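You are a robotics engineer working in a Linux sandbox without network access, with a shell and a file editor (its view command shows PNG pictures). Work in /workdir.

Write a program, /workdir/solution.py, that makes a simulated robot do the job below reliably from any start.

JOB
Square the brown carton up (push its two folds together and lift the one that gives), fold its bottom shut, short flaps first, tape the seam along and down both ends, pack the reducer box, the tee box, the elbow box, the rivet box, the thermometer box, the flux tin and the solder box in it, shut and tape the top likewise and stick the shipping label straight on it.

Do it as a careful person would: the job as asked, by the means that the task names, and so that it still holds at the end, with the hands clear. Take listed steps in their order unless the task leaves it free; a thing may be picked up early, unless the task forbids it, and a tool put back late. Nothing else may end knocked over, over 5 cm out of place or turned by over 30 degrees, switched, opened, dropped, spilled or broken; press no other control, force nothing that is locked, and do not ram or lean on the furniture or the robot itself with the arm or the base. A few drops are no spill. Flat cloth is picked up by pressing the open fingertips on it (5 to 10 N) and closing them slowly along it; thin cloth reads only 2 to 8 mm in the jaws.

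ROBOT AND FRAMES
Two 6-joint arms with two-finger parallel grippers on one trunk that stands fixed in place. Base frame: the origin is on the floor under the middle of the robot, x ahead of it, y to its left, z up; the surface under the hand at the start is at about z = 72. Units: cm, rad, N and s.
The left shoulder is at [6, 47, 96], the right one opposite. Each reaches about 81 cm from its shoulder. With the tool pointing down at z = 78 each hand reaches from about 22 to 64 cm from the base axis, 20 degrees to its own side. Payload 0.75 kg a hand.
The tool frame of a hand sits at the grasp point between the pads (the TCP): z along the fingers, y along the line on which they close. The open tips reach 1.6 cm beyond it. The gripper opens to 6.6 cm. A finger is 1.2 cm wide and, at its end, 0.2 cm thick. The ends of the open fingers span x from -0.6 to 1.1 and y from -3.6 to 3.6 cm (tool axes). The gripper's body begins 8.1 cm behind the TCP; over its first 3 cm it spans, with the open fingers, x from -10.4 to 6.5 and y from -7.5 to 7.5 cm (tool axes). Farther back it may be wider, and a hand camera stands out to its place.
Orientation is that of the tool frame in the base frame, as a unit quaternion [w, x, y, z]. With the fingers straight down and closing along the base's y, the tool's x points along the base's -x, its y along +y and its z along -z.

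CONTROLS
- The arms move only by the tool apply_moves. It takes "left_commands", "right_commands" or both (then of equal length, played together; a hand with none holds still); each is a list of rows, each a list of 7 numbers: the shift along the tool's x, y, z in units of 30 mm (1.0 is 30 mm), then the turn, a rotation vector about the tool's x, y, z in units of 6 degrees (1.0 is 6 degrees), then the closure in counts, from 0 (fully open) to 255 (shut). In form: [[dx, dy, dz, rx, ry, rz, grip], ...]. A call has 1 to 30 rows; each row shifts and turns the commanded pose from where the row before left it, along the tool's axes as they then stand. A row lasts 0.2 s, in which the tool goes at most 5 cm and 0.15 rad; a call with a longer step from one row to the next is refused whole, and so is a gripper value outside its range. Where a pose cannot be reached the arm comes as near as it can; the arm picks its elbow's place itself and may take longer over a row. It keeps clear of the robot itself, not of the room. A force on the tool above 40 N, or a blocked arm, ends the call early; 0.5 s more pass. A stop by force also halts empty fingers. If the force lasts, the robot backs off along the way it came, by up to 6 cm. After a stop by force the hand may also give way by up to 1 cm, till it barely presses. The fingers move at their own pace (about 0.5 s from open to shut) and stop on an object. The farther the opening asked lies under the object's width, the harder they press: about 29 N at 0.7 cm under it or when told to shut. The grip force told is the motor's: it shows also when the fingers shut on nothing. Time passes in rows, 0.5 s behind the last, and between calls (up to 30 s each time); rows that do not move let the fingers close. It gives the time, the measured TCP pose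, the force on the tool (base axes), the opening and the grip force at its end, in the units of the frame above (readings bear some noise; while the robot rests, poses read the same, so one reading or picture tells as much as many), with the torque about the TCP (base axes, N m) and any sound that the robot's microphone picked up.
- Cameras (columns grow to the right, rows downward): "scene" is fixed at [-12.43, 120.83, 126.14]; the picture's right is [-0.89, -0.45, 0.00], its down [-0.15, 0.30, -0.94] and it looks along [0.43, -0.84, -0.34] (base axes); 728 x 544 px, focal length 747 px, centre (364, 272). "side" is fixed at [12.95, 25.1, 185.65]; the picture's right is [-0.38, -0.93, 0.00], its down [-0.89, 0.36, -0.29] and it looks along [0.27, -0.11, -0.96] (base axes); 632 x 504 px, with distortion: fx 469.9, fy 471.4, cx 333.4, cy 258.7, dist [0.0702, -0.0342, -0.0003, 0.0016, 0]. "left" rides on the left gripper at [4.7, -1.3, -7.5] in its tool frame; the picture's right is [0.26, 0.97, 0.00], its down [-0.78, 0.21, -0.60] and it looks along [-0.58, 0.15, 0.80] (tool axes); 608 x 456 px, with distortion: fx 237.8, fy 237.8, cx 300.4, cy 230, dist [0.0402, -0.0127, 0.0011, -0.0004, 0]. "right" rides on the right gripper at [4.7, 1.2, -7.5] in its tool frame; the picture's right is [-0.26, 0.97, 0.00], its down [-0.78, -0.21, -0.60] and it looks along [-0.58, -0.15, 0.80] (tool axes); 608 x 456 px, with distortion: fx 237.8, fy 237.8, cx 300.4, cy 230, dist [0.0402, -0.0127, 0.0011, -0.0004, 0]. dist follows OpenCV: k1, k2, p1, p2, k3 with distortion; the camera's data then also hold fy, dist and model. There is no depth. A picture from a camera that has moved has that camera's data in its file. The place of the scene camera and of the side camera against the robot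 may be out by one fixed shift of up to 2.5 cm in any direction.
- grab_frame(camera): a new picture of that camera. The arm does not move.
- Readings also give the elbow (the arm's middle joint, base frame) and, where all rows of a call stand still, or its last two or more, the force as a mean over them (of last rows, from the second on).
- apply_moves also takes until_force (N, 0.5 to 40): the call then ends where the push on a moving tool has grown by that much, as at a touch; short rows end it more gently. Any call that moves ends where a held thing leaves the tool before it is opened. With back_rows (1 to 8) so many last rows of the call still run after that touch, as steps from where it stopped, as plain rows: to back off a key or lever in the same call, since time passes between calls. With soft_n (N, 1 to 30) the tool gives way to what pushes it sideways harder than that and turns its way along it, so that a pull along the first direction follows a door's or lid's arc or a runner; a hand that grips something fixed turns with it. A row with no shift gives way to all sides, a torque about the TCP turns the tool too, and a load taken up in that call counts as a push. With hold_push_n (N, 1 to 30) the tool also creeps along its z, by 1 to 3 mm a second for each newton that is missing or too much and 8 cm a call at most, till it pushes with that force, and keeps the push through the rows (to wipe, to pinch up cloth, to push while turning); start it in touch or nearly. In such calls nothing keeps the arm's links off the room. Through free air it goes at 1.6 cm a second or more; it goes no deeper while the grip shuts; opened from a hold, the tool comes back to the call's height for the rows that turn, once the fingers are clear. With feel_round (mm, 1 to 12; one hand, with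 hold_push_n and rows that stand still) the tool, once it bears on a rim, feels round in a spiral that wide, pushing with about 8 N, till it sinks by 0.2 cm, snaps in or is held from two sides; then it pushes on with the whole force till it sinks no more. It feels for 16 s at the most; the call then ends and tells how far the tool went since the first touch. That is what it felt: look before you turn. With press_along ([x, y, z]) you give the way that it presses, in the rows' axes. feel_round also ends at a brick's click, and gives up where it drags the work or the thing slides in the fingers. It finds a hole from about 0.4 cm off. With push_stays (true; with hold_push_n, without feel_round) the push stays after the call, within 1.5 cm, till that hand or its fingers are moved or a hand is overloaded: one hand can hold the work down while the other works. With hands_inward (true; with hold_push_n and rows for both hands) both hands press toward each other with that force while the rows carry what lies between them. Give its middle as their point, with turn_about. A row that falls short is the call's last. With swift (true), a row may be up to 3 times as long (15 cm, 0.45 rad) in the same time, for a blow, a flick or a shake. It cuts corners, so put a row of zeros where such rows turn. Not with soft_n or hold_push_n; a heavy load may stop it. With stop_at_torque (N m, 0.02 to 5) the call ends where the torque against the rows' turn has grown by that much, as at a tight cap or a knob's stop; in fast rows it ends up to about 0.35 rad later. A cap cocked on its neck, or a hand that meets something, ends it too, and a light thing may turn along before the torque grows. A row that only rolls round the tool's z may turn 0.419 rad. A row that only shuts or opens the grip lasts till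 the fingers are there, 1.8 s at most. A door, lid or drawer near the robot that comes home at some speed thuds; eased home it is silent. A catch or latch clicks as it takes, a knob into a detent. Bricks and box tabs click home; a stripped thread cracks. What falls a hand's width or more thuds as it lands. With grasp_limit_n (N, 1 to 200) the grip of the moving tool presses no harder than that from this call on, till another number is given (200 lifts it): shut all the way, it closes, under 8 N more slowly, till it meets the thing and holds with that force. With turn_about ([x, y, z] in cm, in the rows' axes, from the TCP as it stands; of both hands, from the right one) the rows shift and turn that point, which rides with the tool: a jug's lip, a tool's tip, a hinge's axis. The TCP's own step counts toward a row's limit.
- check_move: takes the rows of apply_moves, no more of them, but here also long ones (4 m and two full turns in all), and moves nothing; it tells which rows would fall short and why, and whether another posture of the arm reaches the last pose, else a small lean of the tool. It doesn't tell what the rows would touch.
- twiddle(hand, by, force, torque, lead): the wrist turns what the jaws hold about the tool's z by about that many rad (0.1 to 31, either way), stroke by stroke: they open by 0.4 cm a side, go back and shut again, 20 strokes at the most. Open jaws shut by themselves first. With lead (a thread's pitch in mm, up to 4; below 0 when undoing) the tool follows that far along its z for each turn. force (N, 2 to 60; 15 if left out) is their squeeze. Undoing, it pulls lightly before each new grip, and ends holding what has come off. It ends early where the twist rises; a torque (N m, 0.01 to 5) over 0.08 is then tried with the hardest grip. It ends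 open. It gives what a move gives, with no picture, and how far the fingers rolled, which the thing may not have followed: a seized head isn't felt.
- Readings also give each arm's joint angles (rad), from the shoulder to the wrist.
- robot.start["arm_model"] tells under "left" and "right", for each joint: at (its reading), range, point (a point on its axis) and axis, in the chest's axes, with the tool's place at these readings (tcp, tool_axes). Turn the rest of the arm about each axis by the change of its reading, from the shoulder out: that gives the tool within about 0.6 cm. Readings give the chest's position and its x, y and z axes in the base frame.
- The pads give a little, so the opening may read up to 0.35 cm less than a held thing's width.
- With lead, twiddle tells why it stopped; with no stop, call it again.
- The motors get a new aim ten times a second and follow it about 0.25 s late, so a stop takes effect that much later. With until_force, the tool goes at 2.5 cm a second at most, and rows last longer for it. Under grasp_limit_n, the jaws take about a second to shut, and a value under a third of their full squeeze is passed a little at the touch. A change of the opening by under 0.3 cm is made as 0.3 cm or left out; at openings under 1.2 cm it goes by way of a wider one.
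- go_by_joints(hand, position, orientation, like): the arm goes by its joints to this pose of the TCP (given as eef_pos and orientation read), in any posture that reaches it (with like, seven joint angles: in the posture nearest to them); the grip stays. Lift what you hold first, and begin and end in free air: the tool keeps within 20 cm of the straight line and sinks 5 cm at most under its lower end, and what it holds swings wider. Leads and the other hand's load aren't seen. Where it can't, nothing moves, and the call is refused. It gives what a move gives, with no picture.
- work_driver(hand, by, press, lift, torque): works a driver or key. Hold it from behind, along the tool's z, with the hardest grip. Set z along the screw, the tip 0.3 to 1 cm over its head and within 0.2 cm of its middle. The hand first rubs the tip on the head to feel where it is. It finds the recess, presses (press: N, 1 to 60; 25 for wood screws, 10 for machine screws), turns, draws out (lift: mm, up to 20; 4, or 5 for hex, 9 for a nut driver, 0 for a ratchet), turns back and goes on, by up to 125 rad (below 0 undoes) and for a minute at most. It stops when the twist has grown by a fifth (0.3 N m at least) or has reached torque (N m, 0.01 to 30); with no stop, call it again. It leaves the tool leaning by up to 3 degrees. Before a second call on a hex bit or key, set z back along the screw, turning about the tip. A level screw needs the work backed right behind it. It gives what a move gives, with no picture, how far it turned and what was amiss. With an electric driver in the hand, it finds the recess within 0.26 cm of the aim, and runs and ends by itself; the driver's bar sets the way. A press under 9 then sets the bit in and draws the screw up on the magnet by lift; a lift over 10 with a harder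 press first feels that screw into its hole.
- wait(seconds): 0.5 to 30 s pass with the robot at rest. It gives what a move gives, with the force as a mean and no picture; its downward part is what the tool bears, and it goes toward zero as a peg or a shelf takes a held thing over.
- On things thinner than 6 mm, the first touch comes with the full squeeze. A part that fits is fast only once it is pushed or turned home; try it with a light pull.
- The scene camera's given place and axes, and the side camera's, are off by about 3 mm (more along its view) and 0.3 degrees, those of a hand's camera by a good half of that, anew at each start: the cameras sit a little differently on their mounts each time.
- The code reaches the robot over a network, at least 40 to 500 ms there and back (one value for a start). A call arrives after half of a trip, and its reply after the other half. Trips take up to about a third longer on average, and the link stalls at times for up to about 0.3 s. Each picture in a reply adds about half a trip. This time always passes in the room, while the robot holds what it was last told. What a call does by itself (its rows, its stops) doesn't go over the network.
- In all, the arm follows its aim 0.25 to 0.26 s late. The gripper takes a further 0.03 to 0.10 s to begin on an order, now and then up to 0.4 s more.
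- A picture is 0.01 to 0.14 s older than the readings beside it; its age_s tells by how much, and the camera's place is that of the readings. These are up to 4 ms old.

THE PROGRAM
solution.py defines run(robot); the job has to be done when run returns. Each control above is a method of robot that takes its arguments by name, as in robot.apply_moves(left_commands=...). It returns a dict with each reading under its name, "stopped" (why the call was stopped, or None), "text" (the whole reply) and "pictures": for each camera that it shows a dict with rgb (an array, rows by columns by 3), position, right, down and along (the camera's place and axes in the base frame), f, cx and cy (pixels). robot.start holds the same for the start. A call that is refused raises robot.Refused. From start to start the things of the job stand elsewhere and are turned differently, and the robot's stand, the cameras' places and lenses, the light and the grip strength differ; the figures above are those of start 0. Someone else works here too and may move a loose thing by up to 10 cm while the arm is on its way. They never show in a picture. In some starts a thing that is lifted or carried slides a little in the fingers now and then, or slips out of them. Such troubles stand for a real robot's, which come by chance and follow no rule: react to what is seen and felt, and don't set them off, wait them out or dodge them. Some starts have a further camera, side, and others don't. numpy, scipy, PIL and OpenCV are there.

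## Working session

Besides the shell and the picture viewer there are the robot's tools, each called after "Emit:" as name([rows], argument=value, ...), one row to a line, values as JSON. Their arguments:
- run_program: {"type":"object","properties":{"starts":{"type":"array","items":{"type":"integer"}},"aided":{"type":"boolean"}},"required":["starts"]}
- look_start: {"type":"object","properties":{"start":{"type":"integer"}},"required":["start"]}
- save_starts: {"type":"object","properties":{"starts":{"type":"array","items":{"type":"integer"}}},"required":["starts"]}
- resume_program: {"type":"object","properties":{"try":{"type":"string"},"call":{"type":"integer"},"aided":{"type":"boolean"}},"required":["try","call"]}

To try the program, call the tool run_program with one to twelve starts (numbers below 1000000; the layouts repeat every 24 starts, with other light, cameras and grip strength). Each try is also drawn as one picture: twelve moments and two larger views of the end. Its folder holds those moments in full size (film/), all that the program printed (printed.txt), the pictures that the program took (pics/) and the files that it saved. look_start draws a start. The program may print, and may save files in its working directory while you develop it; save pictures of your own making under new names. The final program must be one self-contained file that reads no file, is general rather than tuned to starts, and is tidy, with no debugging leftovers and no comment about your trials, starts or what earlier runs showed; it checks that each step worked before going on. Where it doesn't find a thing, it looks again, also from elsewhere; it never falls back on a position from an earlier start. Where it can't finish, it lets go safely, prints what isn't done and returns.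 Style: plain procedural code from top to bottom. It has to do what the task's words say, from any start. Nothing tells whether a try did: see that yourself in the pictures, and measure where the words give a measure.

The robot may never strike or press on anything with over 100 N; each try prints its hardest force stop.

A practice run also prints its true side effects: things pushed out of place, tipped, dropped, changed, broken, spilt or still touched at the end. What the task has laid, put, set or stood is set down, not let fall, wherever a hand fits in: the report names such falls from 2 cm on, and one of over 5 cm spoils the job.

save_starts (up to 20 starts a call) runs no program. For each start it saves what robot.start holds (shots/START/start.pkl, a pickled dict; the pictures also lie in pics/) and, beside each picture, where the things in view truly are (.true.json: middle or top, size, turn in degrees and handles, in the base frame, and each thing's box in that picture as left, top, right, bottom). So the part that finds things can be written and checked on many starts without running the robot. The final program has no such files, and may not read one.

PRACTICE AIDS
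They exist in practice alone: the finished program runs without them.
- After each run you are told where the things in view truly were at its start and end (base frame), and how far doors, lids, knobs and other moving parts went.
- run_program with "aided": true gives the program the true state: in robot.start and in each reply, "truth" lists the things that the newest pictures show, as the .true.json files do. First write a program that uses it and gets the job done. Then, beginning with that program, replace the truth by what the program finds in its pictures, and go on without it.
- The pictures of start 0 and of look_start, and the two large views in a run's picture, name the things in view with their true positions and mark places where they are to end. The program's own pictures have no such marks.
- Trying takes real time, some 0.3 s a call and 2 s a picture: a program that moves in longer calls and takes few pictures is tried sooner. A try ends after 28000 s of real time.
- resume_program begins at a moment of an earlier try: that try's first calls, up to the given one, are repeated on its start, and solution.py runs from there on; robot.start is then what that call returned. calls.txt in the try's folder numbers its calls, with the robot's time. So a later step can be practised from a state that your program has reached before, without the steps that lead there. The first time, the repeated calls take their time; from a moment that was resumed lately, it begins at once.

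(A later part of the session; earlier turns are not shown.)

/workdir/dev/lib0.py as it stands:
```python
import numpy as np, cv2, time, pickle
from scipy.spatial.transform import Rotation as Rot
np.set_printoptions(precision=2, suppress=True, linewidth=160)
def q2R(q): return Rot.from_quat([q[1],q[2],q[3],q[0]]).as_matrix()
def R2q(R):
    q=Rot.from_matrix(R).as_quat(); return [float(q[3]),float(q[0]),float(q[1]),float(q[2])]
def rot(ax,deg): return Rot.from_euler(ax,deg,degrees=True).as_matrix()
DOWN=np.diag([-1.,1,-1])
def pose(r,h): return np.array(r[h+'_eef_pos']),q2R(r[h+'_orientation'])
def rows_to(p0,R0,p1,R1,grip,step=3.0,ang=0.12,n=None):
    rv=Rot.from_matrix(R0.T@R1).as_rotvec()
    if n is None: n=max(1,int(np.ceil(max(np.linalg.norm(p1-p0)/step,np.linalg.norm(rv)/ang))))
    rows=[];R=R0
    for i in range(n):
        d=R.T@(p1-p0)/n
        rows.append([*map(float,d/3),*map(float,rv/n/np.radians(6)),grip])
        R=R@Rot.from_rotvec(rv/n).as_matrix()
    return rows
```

View /workdir/runs/003_start0/pics/008_right.png

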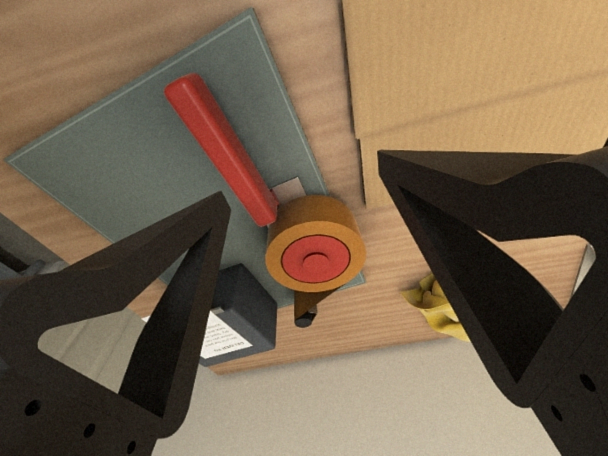

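```bash
cd /workdir; python3 -c "
from PIL import Image
a=[Image.open('runs/003_start0/pics/%s.png'%n).rotate(180) for n in ['015_left','017_left','010_right','006_right']]
W=Image.new('RGB',(1824,1368))
for i,im in enumerate(a): W.paste(im.resize((912,684),Image.LANCZOS),((i%2)*912,(i//2)*684))
W.save('/tmp/m.png')"
```

```text
(no output)
```

View /tmp/m.png

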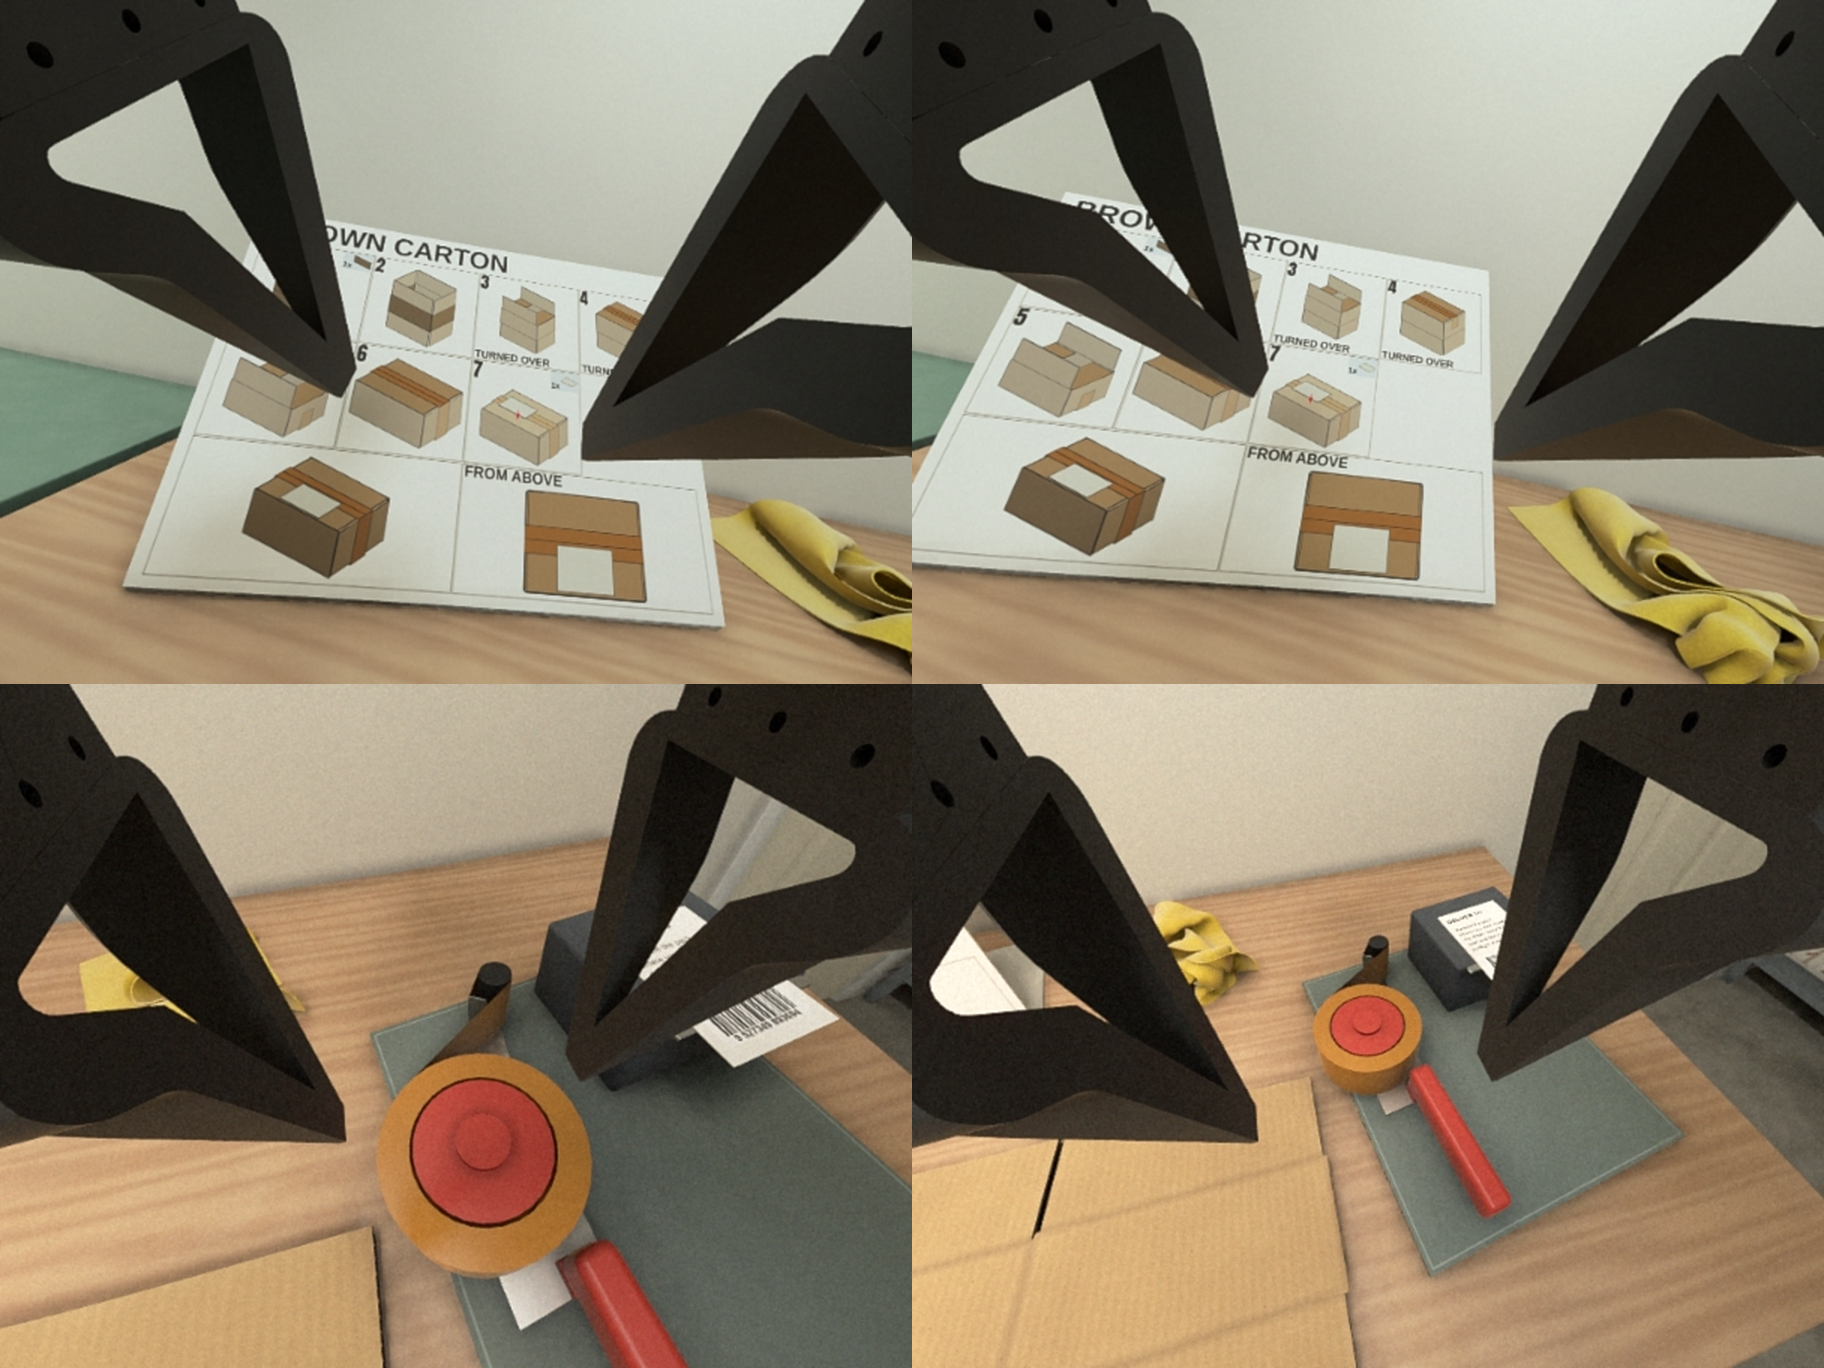

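```bash
cd /workdir; cat dev/lib0.py > solution.py; cat >> solution.py <<'E'
def run(robot):
    r=robot.start
    def go(h,p,R,grip=0):
        nonlocal r
        p0,R0=pose(r,h)
        rows=rows_to(p0,R0,np.array(p,float),R,grip)
        r=robot.apply_moves(**{h+'_commands':rows})
        p1,R1=pose(r,h)
        print(h,p,'->',p1,np.degrees(Rot.from_matrix(R1@R.T).as_rotvec()),r[h+'_wrist_force'],r['stopped'])
    def snap(c):
        g=robot.grab_frame(camera=c)
        return g
    go('right',[55,-32,95],DOWN,255)
    go('right',[68,-32,88],DOWN,255); snap('right')
    go('right',[72,-33,83],DOWN,255); snap('right')
    go('right',[66,-30,84],DOWN@rot('y',10),255); snap('right')
    go('right',[66,-27,90],rot('z',-60)@DOWN,0); 
    go('right',[65,-25,80],rot('z',-70)@DOWN,0); snap('right')
    go('right',[65,-27,90],rot('z',-70)@DOWN,0); 
    go('right',[48,-46,90],DOWN,0); snap('right')
    go('right',[50,-49,81],DOWN@rot('y',-30),0); snap('right')
    go('right',[48,-46,90],DOWN,0)
    go('right',[58,-42,86],DOWN,255); snap('right')
    go('right',[48,-46,95],DOWN,0)
    go('right',[30,-55,100],DOWN,0)
    g=snap('side'); snap('scene')
    for t in g['truth']: print(t)
E
```

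```text
(no output)
```

Emit:
run_program(starts=[0], aided=true)

```text
start 0: the program ran to its end; ended at 23 s after 22 calls; force stops 0; side effects: none; picture: runs/004_start0/film.png
truly, at the start (base frame, cm): brown carton middle [42.2, 2.8, 72.2], turned -92.0 degrees; reducer box middle [33.6, 48.3, 75.2], turned 2.0 degrees; brown carton inside top [37.8, 3.0, 80.8], turned -92.0 degrees; tee box middle [44.0, 48.3, 74.8], turned -3.0 degrees; elbow box middle [33.5, 40.5, 74.6], turned 1.0 degrees; rivet box middle [43.9, 40.5, 74.5], turned 4.0 degrees; thermometer box middle [33.5, 32.7, 74.7], turned -2.0 degrees; flux tin middle [43.9, 32.7, 74.6], turned 0.0 degrees; solder box middle [33.5, 24.9, 75.0], turned 3.0 degrees; shipping label middle [61.5, -49.5, 80.7], turned -83.0 degrees; order board middle [38.7, 36.6, 72.6], turned 0.0 degrees; brown carton front bottom flap middle [32.9, 3.2, 72.2], turned to 0.0 degrees (shut 90.0, open 0.0); brown carton back bottom flap middle [32.2, -13.8, 73.2], turned to 0.0 degrees (shut 90.0, open 0.0); brown carton left bottom flap middle [33.4, 6.7, 72.9], turned to 0.0 degrees (shut 90.0, open 0.0); brown carton back wall middle [41.6, -14.2, 73.2], turned to 178.0 degrees (shut 90.0, open 0.0); brown carton left wall middle [42.4, 6.3, 72.9], turned to 2.0 degrees (shut 90.0, open 0.0)
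truly, at the end (base frame, cm): brown carton middle [42.2, 2.8, 72.2], turned -92.0 degrees; reducer box middle [33.6, 48.3, 75.2], turned 2.0 degrees; brown carton inside top [37.8, 3.0, 80.8], turned -92.0 degrees; tee box middle [44.0, 48.3, 74.8], turned -3.0 degrees; elbow box middle [33.5, 40.5, 74.6], turned 1.0 degrees; rivet box middle [43.9, 40.5, 74.5], turned 4.0 degrees; thermometer box middle [33.5, 32.7, 74.7], turned -2.0 degrees; flux tin middle [43.9, 32.7, 74.6], turned 0.0 degrees; solder box middle [33.5, 24.9, 75.0], turned 3.0 degrees; shipping label middle [61.5, -49.5, 80.7], turned -83.0 degrees; order board middle [38.7, 36.6, 72.6], turned 0.0 degrees; tape board middle [53.7, -43.4, 72.6], turned -83.0 degrees; red tape gun middle [52.4, -34.7, 76.1], turned 7.0 degrees; label feeder middle [64.1, -49.1, 76.9], turned -83.0 degrees; carton leaflet middle [76.3, 25.7, 85.3], turned -78.0 degrees; brown carton left wall middle [42.4, 6.3, 72.9], turned to 2.0 degrees (shut 90.0, open 0.0)
truly, parts that move: brown carton front bottom flap turns from 90 (shut) to 0 (open) degrees: 0 at the start, 0 to 0 on the way, 0 at the end; brown carton back bottom flap turns from 90 (shut) to 0 (open) degrees: 0 at the start, 0 to 0 on the way, 0 at the end; brown carton left bottom flap turns from 90 (shut) to 0 (open) degrees: 0 at the start, 0 to 0 on the way, 0 at the end; brown carton back wall turns from 90 (shut) to 0 (open) degrees: 178 at the start, 178 to 178 on the way, 178 at the end; brown carton left wall turns from 90 (shut) to 0 (open) degrees: 2 at the start, 2 to 2 on the way, 2 at the end; brown carton back top flap turns from 90 (shut) to 0 (open) degrees: 0 at the start, 0 to 0 on the way, 0 at the end; brown carton right top flap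 turns from 90 (shut) to 0 (open) degrees: -0 at the start, -0 to -0 on the way, -0 at the end
, -46, 90] -> [ 47.63 -46.09  89.49] [ 0.11  0.23 -0.34] [-6.1, -0.8, -0.4] None
right [58, -42, 86] -> [ 57.81 -42.04  85.97] [-0.11  0.23  0.11] [-6.8, -0.3, 0.7] None
right [48, -46, 95] -> [ 48.47 -45.67  94.53] [-0.23  0.8   0.11] [7.0, 0.6, 0.1] None
right [30, -55, 100] -> [ 29.85 -55.22 100.04] [ 0.34 -1.15 -0.34] [3.9, -1.2, -0.5] None
{'name': 'brown carton', 'centre': [42.2, 2.8, 72.2], 'size': [24.0, 10.1, 0.4], 'yaw': -92.0, 'tilt': 0, 'foot_top_z': [72.0, 72.3]}
{'name': 'reducer box', 'centre': [33.6, 48.3, 75.2], 'size': [7.2, 4.6, 4.0], 'yaw': 2.0, 'tilt': 0, 'foot_top_z': [73.2, 77.2]}
{'name': 'brown carton inside', 'top': [37.8, 3.0, 80.8], 'size': [22.8, 15.8], 'yaw': -92.0}
{'name': 'tee box', 'centre': [44.0, 48.3, 74.8], 'size': [7.0, 4.4, 3.2], 'yaw': -3.0, 'tilt': 0, 'foot_top_z': [73.2, 76.4]}
{'name': 'elbow box', 'centre': [33.5, 40.5, 74.6], 'size': [6.6, 4.2, 2.8], 'yaw': 1.0, 'tilt': 0, 'foot_top_z': [73.2, 76.0]}
{'name': 'rivet box', 'centre': [43.9, 40.5, 74.5], 'size': [5.2, 3.6, 2.6], 'yaw': 4.0, 'tilt': 0, 'foot_top_z': [73.2, 75.8]}
{'name': 'thermometer box', 'centre': [33.5, 32.7, 74.7], 'size': [7.4, 4.4, 3.0], 'yaw': -2.0, 'tilt': 0, 'foot_top_z': [73.2, 76.2]}
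{'name': 'flux tin', 'centre': [43.9, 32.7, 74.6], 'size': [4.4, 4.4, 2.8], 'yaw': 0.0, 'tilt': 0, 'foot_top_z': [73.2, 76.0]}
{'name': 'solder box', 'centre': [33.5, 24.9, 75.0], 'size': [4.8, 4.4, 3.6], 'yaw': 3.0, 'tilt': 0, 'foot_top_z': [73.2, 76.8]}
{'name': 'shipping label', 'centre': [61.5, -49.5, 80.7], 'size': [7.6, 11.4, 0.0], 'yaw': -83.0, 'tilt': 0, 'foot_top_z': [80.6, 80.8]}
{'name': 'order board', 'centre': [38.7, 36.6, 72.6], 'size': [21.0, 32.0, 1.2], 'yaw': 0.0, 'tilt': 0, 'foot_top_z': [72.0, 73.2]}
{'name': 'tape board', 'centre': [53.7, -43.4, 72.6], 'size': [27.0, 34.0, 1.2], 'yaw': -83.0, 'tilt': 0, 'foot_top_z': [72.0, 73.2]}
{'name': 'red tape gun', 'centre': [52.4, -34.7, 76.1], 'size': [30.7, 12.5, 5.8], 'yaw': 7.0, 'tilt': 0, 'foot_top_z': [73.2, 79.0], 'handles': [[43.3, -37.6, 76.1]]}
{'name': 'label feeder', 'centre': [64.1, -49.1, 76.9], 'size': [12.0, 11.8, 7.5], 'yaw': -83.0, 'tilt': 0, 'foot_top_z': [73.2, 80.7]}
{'name': 'carton leaflet', 'centre': [76.3, 25.7, 85.3], 'size': [42.0, 19.3, 26.5], 'yaw': -78.0, 'tilt': 0, 'foot_top_z': [72.0, 98.5]}
{'name': 'brown carton left wall', 'centre': [42.4, 6.3, 72.9], 'moves': 'turns', 'axis': [-1.0, 0.04, 0.0], 'pivot': [42.1, -2.2, 73.0], 'now': 2.0, 'shut_open': [90.0, 0.0]}
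```

```bash
cd /workdir; cat > dev/mont.py <<'E'
import sys,glob
from PIL import Image, ImageDraw
# usage: mont.py cols width files...
cols=int(sys.argv[1]); w=int(sys.argv[2]); fs=sys.argv[3:]
h=int(w*0.75)
W=Image.new('RGB',(cols*w,((len(fs)+cols-1)//cols)*h))
for i,f in enumerate(fs):
    im=Image.open(f).convert('RGB')
    if f.endswith('_left.png') or f.endswith('_right.png'): im=im.rotate(180)
    im=im.resize((w,h),Image.LANCZOS)
    ImageDraw.Draw(im).text((4,4),f.split('/')[-1],fill=(255,0,255))
    W.paste(im,((i%cols)*w,(i//cols)*h))
W.save('/tmp/m.png')
E
ls runs/004_start0/pics/*png; python3 dev/mont.py 3 608 $(ls runs/004_start0/pics/*png | tail -n +5)
```

```text
runs/004_start0/pics/000_left.png
runs/004_start0/pics/000_right.png
runs/004_start0/pics/000_scene.png
runs/004_start0/pics/000_side.png
runs/004_start0/pics/004_right.png
runs/004_start0/pics/006_right.png
runs/004_start0/pics/008_right.png
runs/004_start0/pics/011_right.png
runs/004_start0/pics/015_right.png
runs/004_start0/pics/017_right.png
runs/004_start0/pics/021_right.png
runs/004_start0/pics/025_side.png
runs/004_start0/pics/026_scene.png
```

View /tmp/m.png

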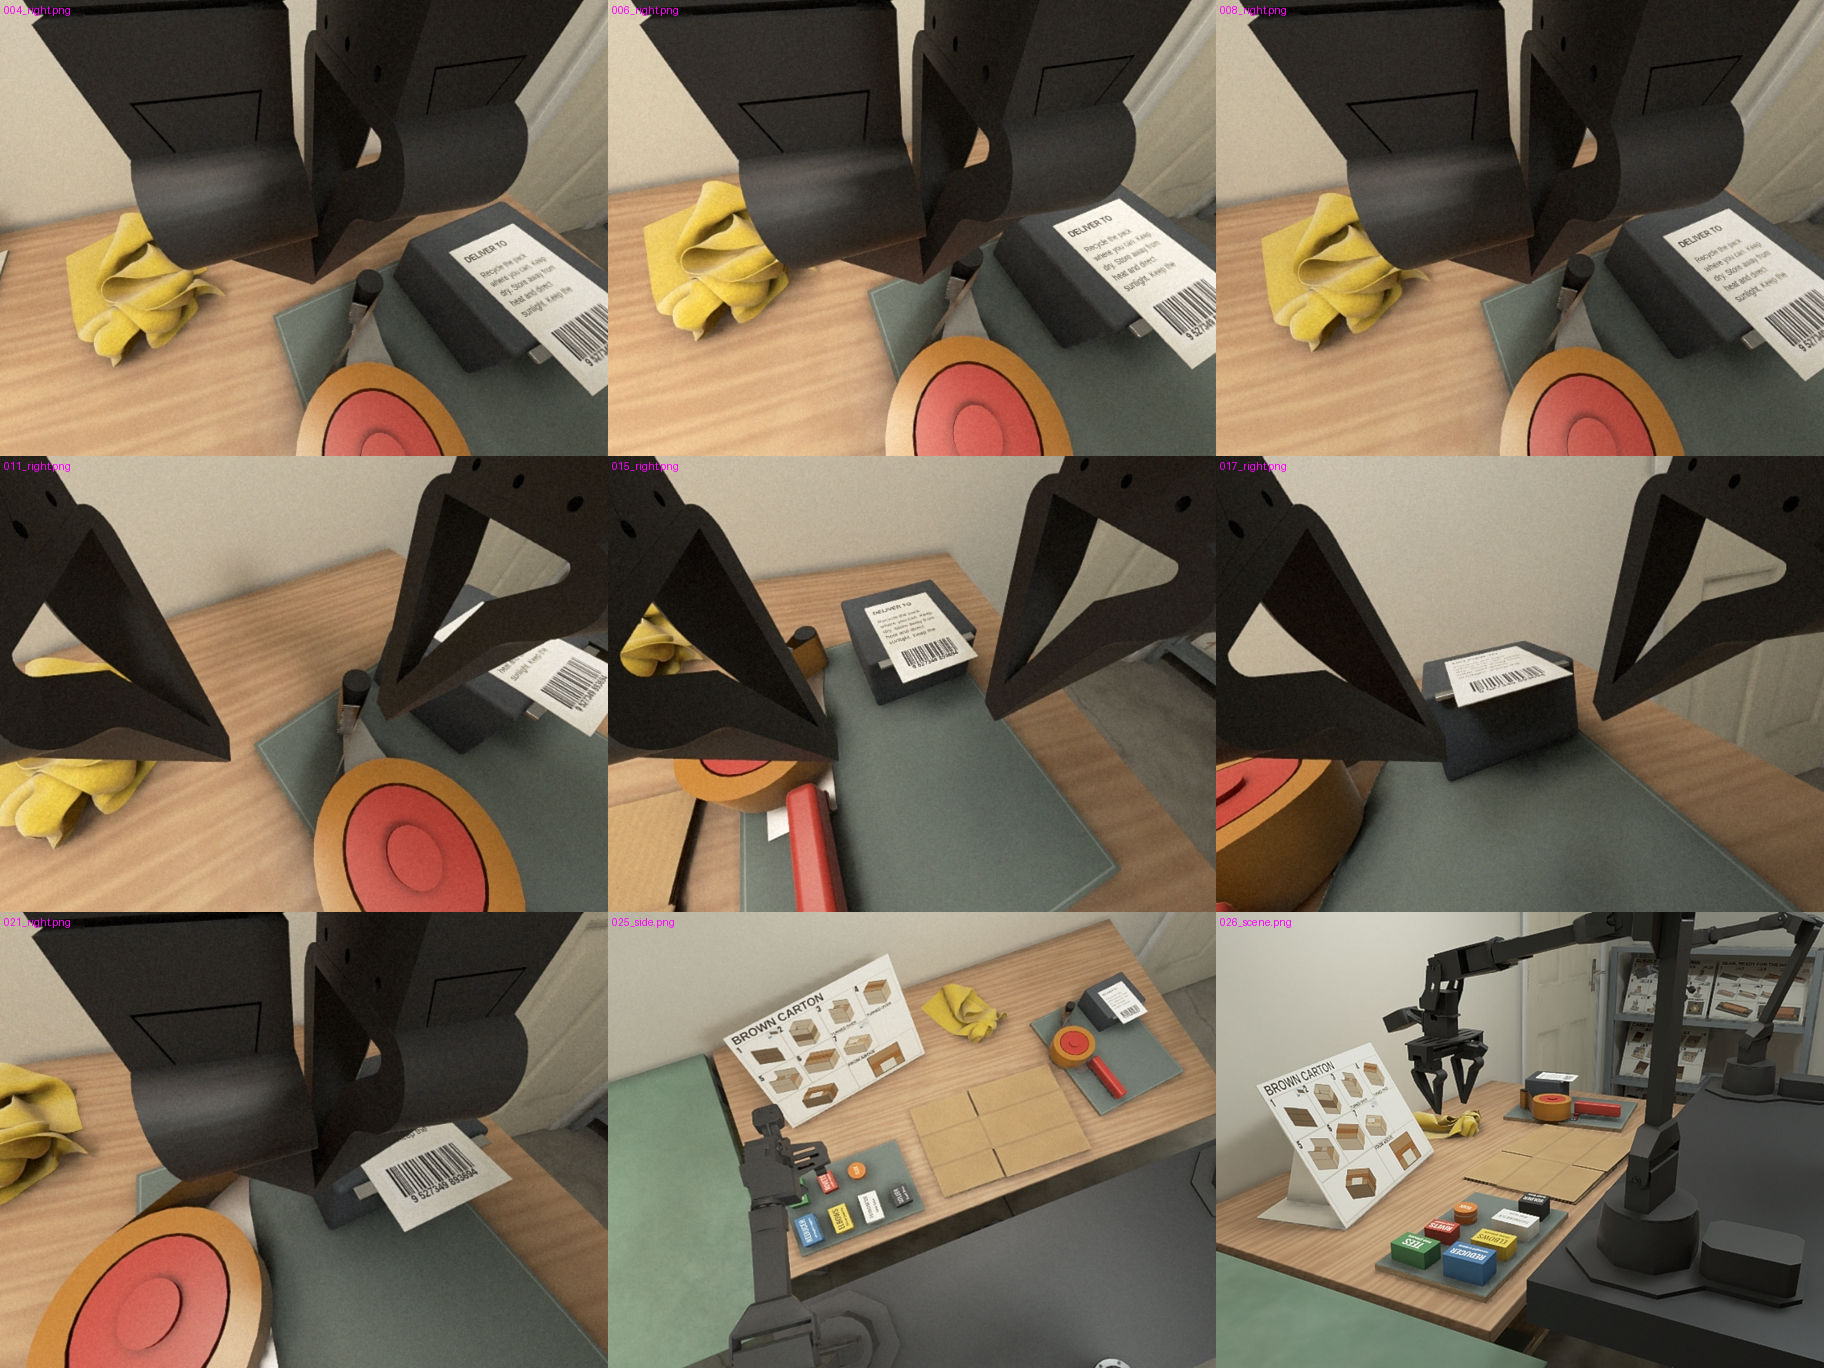

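```bash
cd /workdir; head -8 runs/004_start0/printed.txt; python3 -c "
from PIL import Image
d='runs/004_start0/pics/'
a=[('006_right',(280,230,440,390)),('011_right',(280,190,440,350)),('015_right',(120,130,280,290))]
W=Image.new('RGB',(1800,600))
for i,(n,b) in enumerate(a): W.paste(Image.open(d+n+'.png').rotate(180).crop(b).resize((600,600),Image.BICUBIC).point(lambda v:int(255*(v/255)**0.6)),(i*600,0))
W.save('/tmp/m.png')"
```

```text
right [55, -32, 95] -> [ 54.55 -32.09  94.79] [ 0.8   0.8  -0.23] [-8.3, -1.6, -0.2] None
right [68, -32, 88] -> [ 62.96 -31.75  91.13] [ 1.03 -0.57 -0.11] [-0.2, 0.5, 0.7] None
right [72, -33, 83] -> [ 62.92 -31.83  90.89] [ 0.8  -0.34 -0.11] [-3.0, 0.7, 0.8] None
right [66, -30, 84] -> [ 62.79 -31.88  90.51] [ 0.45 -9.66 -0.15] [-0.3, 0.2, 0.8] None
right [66, -27, 90] -> [ 62.71 -31.87  89.18] [ 0.76  1.08 56.79] [3.7, -0.1, -1.2] None
right [65, -25, 80] -> [ 62.79 -30.74  87.58] [ 0.78  0.91 56.9 ] [5.7, 1.8, -2.4] None
right [65, -27, 90] -> [ 62.88 -30.71  89.05] [ 0.56 -0.24 53.9 ] [-4.1, -0.8, -0.3] None
right [48, -46, 90] -> [ 47.78 -45.39  89.4 ] [ 0.11  0.8  -0.46] [6.7, 0.9, -1.0] None
```

View /tmp/m.png

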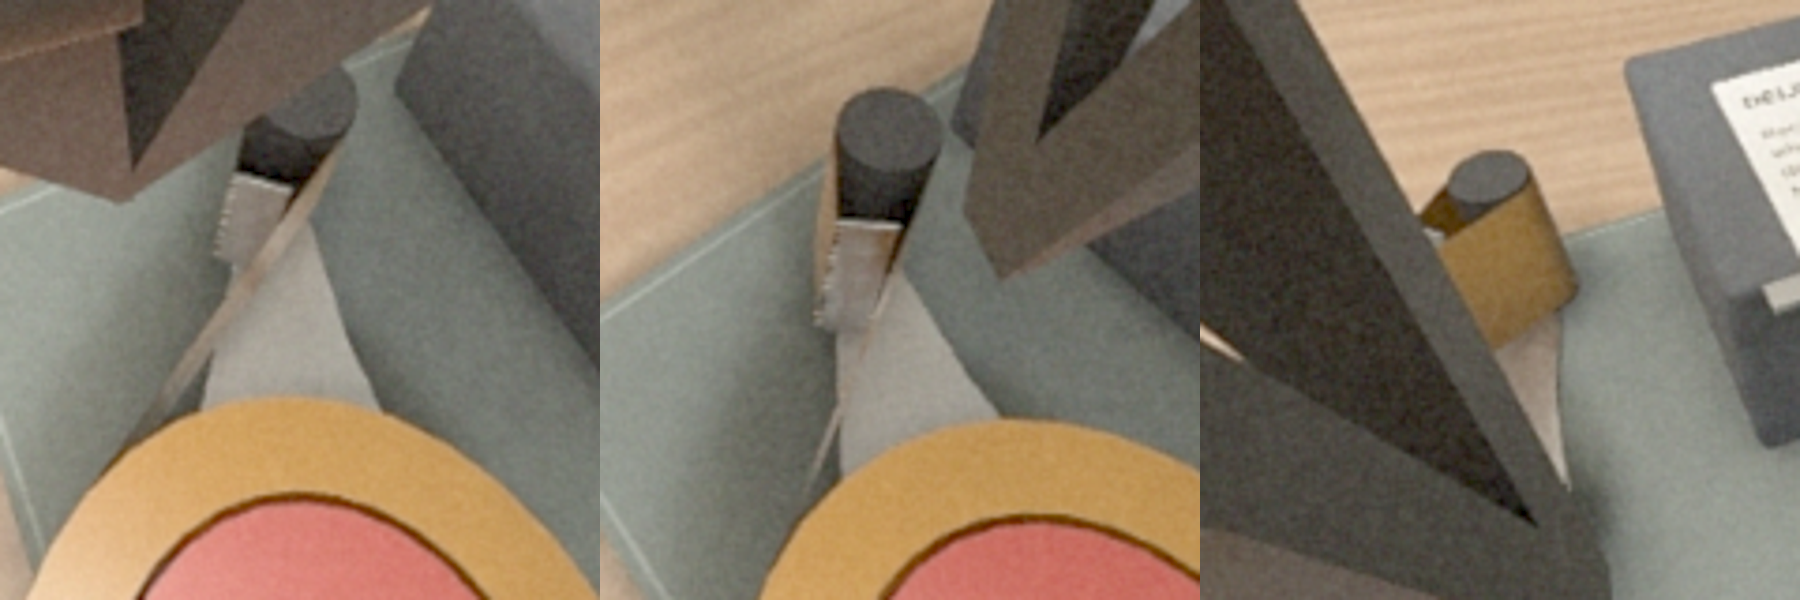

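Emit:
save_starts(starts=[1001,2002,3003,4004,5005,6006,7007,8008,9009,10010,111111,222222,333333,444444,555555,666666,777777,888888,999998,123456])

```text
shots/1001: start.pkl, pics/000_scene.true.json, pics/000_right.true.json, pics/000_left.true.json, pics/000_side.true.json
shots/2002: start.pkl, pics/000_scene.true.json, pics/000_right.true.json, pics/000_left.true.json, pics/000_side.true.json
shots/3003: start.pkl, pics/000_scene.true.json, pics/000_right.true.json, pics/000_left.true.json, pics/000_side.true.json
shots/4004: start.pkl, pics/000_scene.true.json, pics/000_right.true.json, pics/000_left.true.json, pics/000_side.true.json
shots/5005: start.pkl, pics/000_scene.true.json, pics/000_right.true.json, pics/000_left.true.json, pics/000_side.true.json
shots/6006: start.pkl, pics/000_scene.true.json, pics/000_right.true.json, pics/000_left.true.json, pics/000_side.true.json
shots/7007: start.pkl, pics/000_scene.true.json, pics/000_right.true.json, pics/000_left.true.json, pics/000_side.true.json
shots/8008: start.pkl, pics/000_scene.true.json, pics/000_right.true.json, pics/000_left.true.json, pics/000_side.true.json
shots/9009: start.pkl, pics/000_scene.true.json, pics/000_right.true.json, pics/000_left.true.json, pics/000_side.true.json
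shots/10010: start.pkl, pics/000_scene.true.json, pics/000_right.true.json, pics/000_left.true.json, pics/000_side.true.json
shots/111111: start.pkl, pics/000_scene.true.json, pics/000_right.true.json, pics/000_left.true.json, pics/000_side.true.json
shots/222222: start.pkl, pics/000_scene.true.json, pics/000_right.true.json, pics/000_left.true.json, pics/000_side.true.json
shots/333333: start.pkl, pics/000_scene.true.json, pics/000_right.true.json, pics/000_left.true.json, pics/000_side.true.json
shots/444444: start.pkl, pics/000_scene.true.json, pics/000_right.true.json, pics/000_left.true.json, pics/000_side.true.json
shots/555555: start.pkl, pics/000_scene.true.json, pics/000_right.true.json, pics/000_left.true.json, pics/000_side.true.json
shots/666666: start.pkl, pics/000_scene.true.json, pics/000_right.true.json, pics/000_left.true.json, pics/000_side.true.json
shots/777777: start.pkl, pics/000_scene.true.json, pics/000_right.true.json, pics/000_left.true.json, pics/000_side.true.json
shots/888888: start.pkl, pics/000_scene.true.json, pics/000_right.true.json, pics/000_left.true.json, pics/000_side.true.json
shots/999998: start.pkl, pics/000_scene.true.json, pics/000_right.true.json, pics/000_left.true.json, pics/000_side.true.json
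shots/123456: start.pkl, pics/000_scene.true.json, pics/000_right.true.json, pics/000_left.true.json, pics/000_side.true.json
```

```bash
cd /workdir; cat > /tmp/a.py <<'E'
import pickle,json,glob,os
import numpy as np
np.set_printoptions(precision=0,suppress=True)
n=0
for i in sorted(int(x) for x in os.listdir('shots')):
    s=pickle.load(open(f'shots/{i}/start.pkl','rb'))
    P=s['pictures']
    if 'side' not in P: print('NO SIDE',i)
    if n<26: print(i,np.array(P['scene']['position']),round(P['scene']['f']),P['scene']['rgb'].shape[:2],np.array(P['side']['position']),round(P['side']['f']),P['side']['rgb'].shape[:2],P['left']['f'],np.array(s['left_eef_pos']),np.array(s['right_eef_pos']),s['chest position'][2])
    n+=1
E
python3 /tmp/a.py; python3 dev/mont.py 4 400 $(for i in 1 2 3 4 5 6 7 8 9 10 11 12; do echo shots/$i/pics/000_scene.png; done)
```

```text
0 [-12. 121. 126.] 747 (544, 728) [ 13.  25. 186.] 470 (504, 632) 237.8 [ 40.  42. 100.] [ 29.  -4. 107.] 95.98
1 [ -0. 104. 107.] 747 (544, 728) [ 33.   1. 190.] 538 (504, 632) 237.8 [40. 43. 99.] [29.  1. 94.] 96.01
2 [ -4. 177. 133.] 747 (544, 728) [ 19.  -5. 189.] 533 (504, 632) 237.8 [ 34.  40. 105.] [29. -0. 98.] 96.0
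3 [ 13. 107. 108.] 687 (544, 728) [  7.   0. 186.] 520 (504, 632) 237.8 [ 33.  45. 104.] [28.  4. 94.] 95.99
4 [  9.  93. 127.] 621 (544, 728) [ 13.   4. 182.] 561 (504, 632) 237.8 [ 28.  39. 106.] [29.  4. 94.] 96.0
5 [ -6. 120. 144.] 747 (544, 728) [ -4.  -1. 185.] 476 (504, 632) 237.8 [ 38.  46. 100.] [29.  2. 94.] 96.0
6 [   0. -115.  126.] 747 (544, 728) [  4.   9. 187.] 526 (504, 632) 237.8 [ 37.  43. 104.] [29.  4. 94.] 95.98
7 [ 24.  96. 106.] 607 (544, 728) [ 17.  21. 182.] 449 (504, 632) 237.8 [37. 45. 99.] [29.  2. 94.] 96.0
8 [ 17.  96. 107.] 747 (544, 728) [-12.  20. 216.] 694 (504, 632) 237.8 [ 39.  41. 102.] [35. -3. 99.] 95.99
9 [  9.  90. 113.] 628 (544, 728) [ 18.  -7. 185.] 491 (504, 632) 237.8 [ 34.  38. 104.] [35. -2. 97.] 96.0
10 [-10.  95. 126.] 735 (544, 728) [  4.   9. 184.] 524 (504, 632) 237.8 [ 33.  47. 102.] [29.  4. 94.] 95.99
11 [ -0.  77. 125.] 747 (544, 728) [ 50.   4. 188.] 394 (504, 632) 237.8 [37. 31. 99.] [35. -4. 97.] 96.01
12 [ 12. 100. 106.] 747 (544, 728) [ 16.  -5. 189.] 516 (504, 632) 237.8 [ 35.  39. 102.] [29.  2. 94.] 96.0
13 [ -3. 115. 140.] 747 (544, 728) [ 26. -28. 186.] 470 (504, 632) 237.8 [ 30.  34. 102.] [ 29.   0. 106.] 96.0
14 [ 14.  94. 109.] 674 (544, 728) [ 67.  15. 185.] 483 (504, 632) 237.8 [ 36.  31. 105.] [ 29.  -2. 101.] 96.0
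15 [ 10.  91. 111.] 637 (544, 728) [ 18.  -7. 186.] 591 (504, 632) 237.8 [36. 38. 99.] [ 29.  -3. 104.] 96.0
16 [ 22. 104. 115.] 656 (544, 728) [ 11.  10. 187.] 543 (504, 632) 237.8 [36. 35. 97.] [29.  2. 94.] 96.0
17 [ 26. 101. 131.] 639 (544, 728) [ 17.   3. 191.] 567 (504, 632) 237.8 [ 33.  48. 105.] [28.  5. 94.] 96.0
18 [  7. -87. 112.] 741 (544, 728) [ 15.   1. 184.] 512 (504, 632) 237.8 [ 44.  39. 104.] [29.  1. 94.] 95.99
19 [ -2.  86. 126.] 682 (544, 728) [ 24.  39. 180.] 627 (504, 632) 237.8 [36. 36. 98.] [29.  4. 94.] 96.01
20 [ 76.  20. 222.] 747 (544, 728) [  8.  26. 188.] 541 (504, 632) 237.8 [ 31.  39. 102.] [28.  6. 94.] 96.0
21 [  0. 129. 116.] 747 (544, 728) [ -4.  -9. 185.] 454 (504, 632) 237.8 [ 33.  31. 106.] [ 35.  -6. 102.] 96.0
22 [ -3.  82. 121.] 739 (544, 728) [ 22.   2. 189.] 462 (504, 632) 237.8 [39. 45. 99.] [ 35.  -5. 103.] 96.01
23 [ 15. 106. 122.] 623 (544, 728) [ 12. -10. 184.] 506 (504, 632) 237.8 [ 38.  46. 107.] [29.  2. 99.] 95.98
24 [  9. -99. 106.] 653 (544, 728) [ 22.  -2. 191.] 476 (504, 632) 237.8 [35. 36. 98.] [ 29.  -3. 106.] 95.99
25 [ 26. 110. 113.] 737 (544, 728) [-17.  15. 215.] 694 (504, 632) 237.8 [ 35.  46. 100.] [29.  2. 97.] 95.99
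```

View /tmp/m.png

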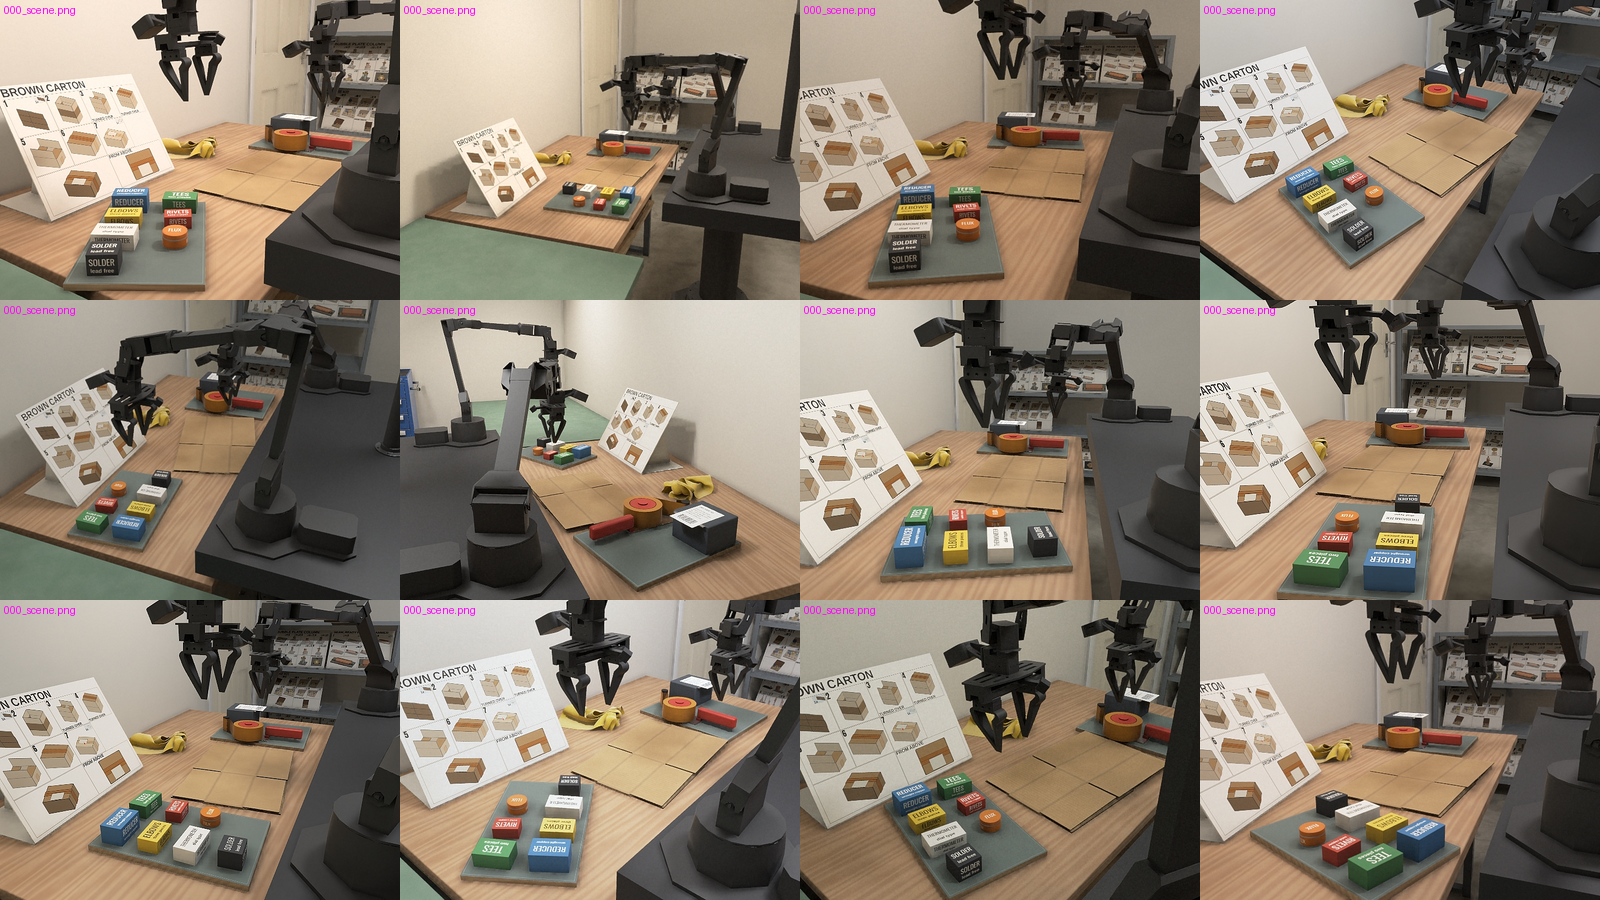

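```bash
cd /workdir; cat dev/lib0.py > solution.py; cat >> solution.py <<'E'
def run(robot):
    r=robot.start
    def show(tag,h='right'):
        p1,R1=pose(r,h)
        print(tag,p1,np.degrees(Rot.from_matrix(R1@DOWN.T).as_rotvec()),r[h+'_wrist_force'],r[h+'_wrist_torque'],r['stopped'],r['clock'])
    def go(h,p,R,grip=0,**k):
        nonlocal r
        p0,R0=pose(r,h)
        rows=rows_to(p0,R0,np.array(p,float),R,grip)
        r=robot.apply_moves(**{h+'_commands':rows},**k)
        show(str(p),h)
    def rel(d,n=1,**k):
        nonlocal r
        r=robot.apply_moves(right_commands=[[d[0]/3,d[1]/3,d[2]/3,0,0,0,255]]*n,**k); show(str(d)+str(k))
    go('right',[55,-18,90],DOWN,255)
    go('right',[57,-18,78],DOWN,255)
    for i in range(6): rel([0,0,0.1])
    for i in range(6): rel([0,0,-0.1])
    go('right',[32,-50,90],DOWN,255)
    go('right',[35,-50,78],DOWN,255)
    rel([0,0,0.3],20,until_force=8)
    print(r['text'])
    rel([0,0,0],3)
    for i in range(4): rel([0,0,0.5])
    rel([0,0,0],3)
    for i in range(5): rel([0,0,-0.5])
    rel([0,0,0],10,hold_push_n=10)
    print(r['text'][:300])
    rel([0,0,0],3)
    rel([0,0,0],10,hold_push_n=10,push_stays=True)
    rel([0,0,0],3)
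    rel([0,0,-1],5)
    print(r['text'][-600:])
E
```

```text
(no output)
```

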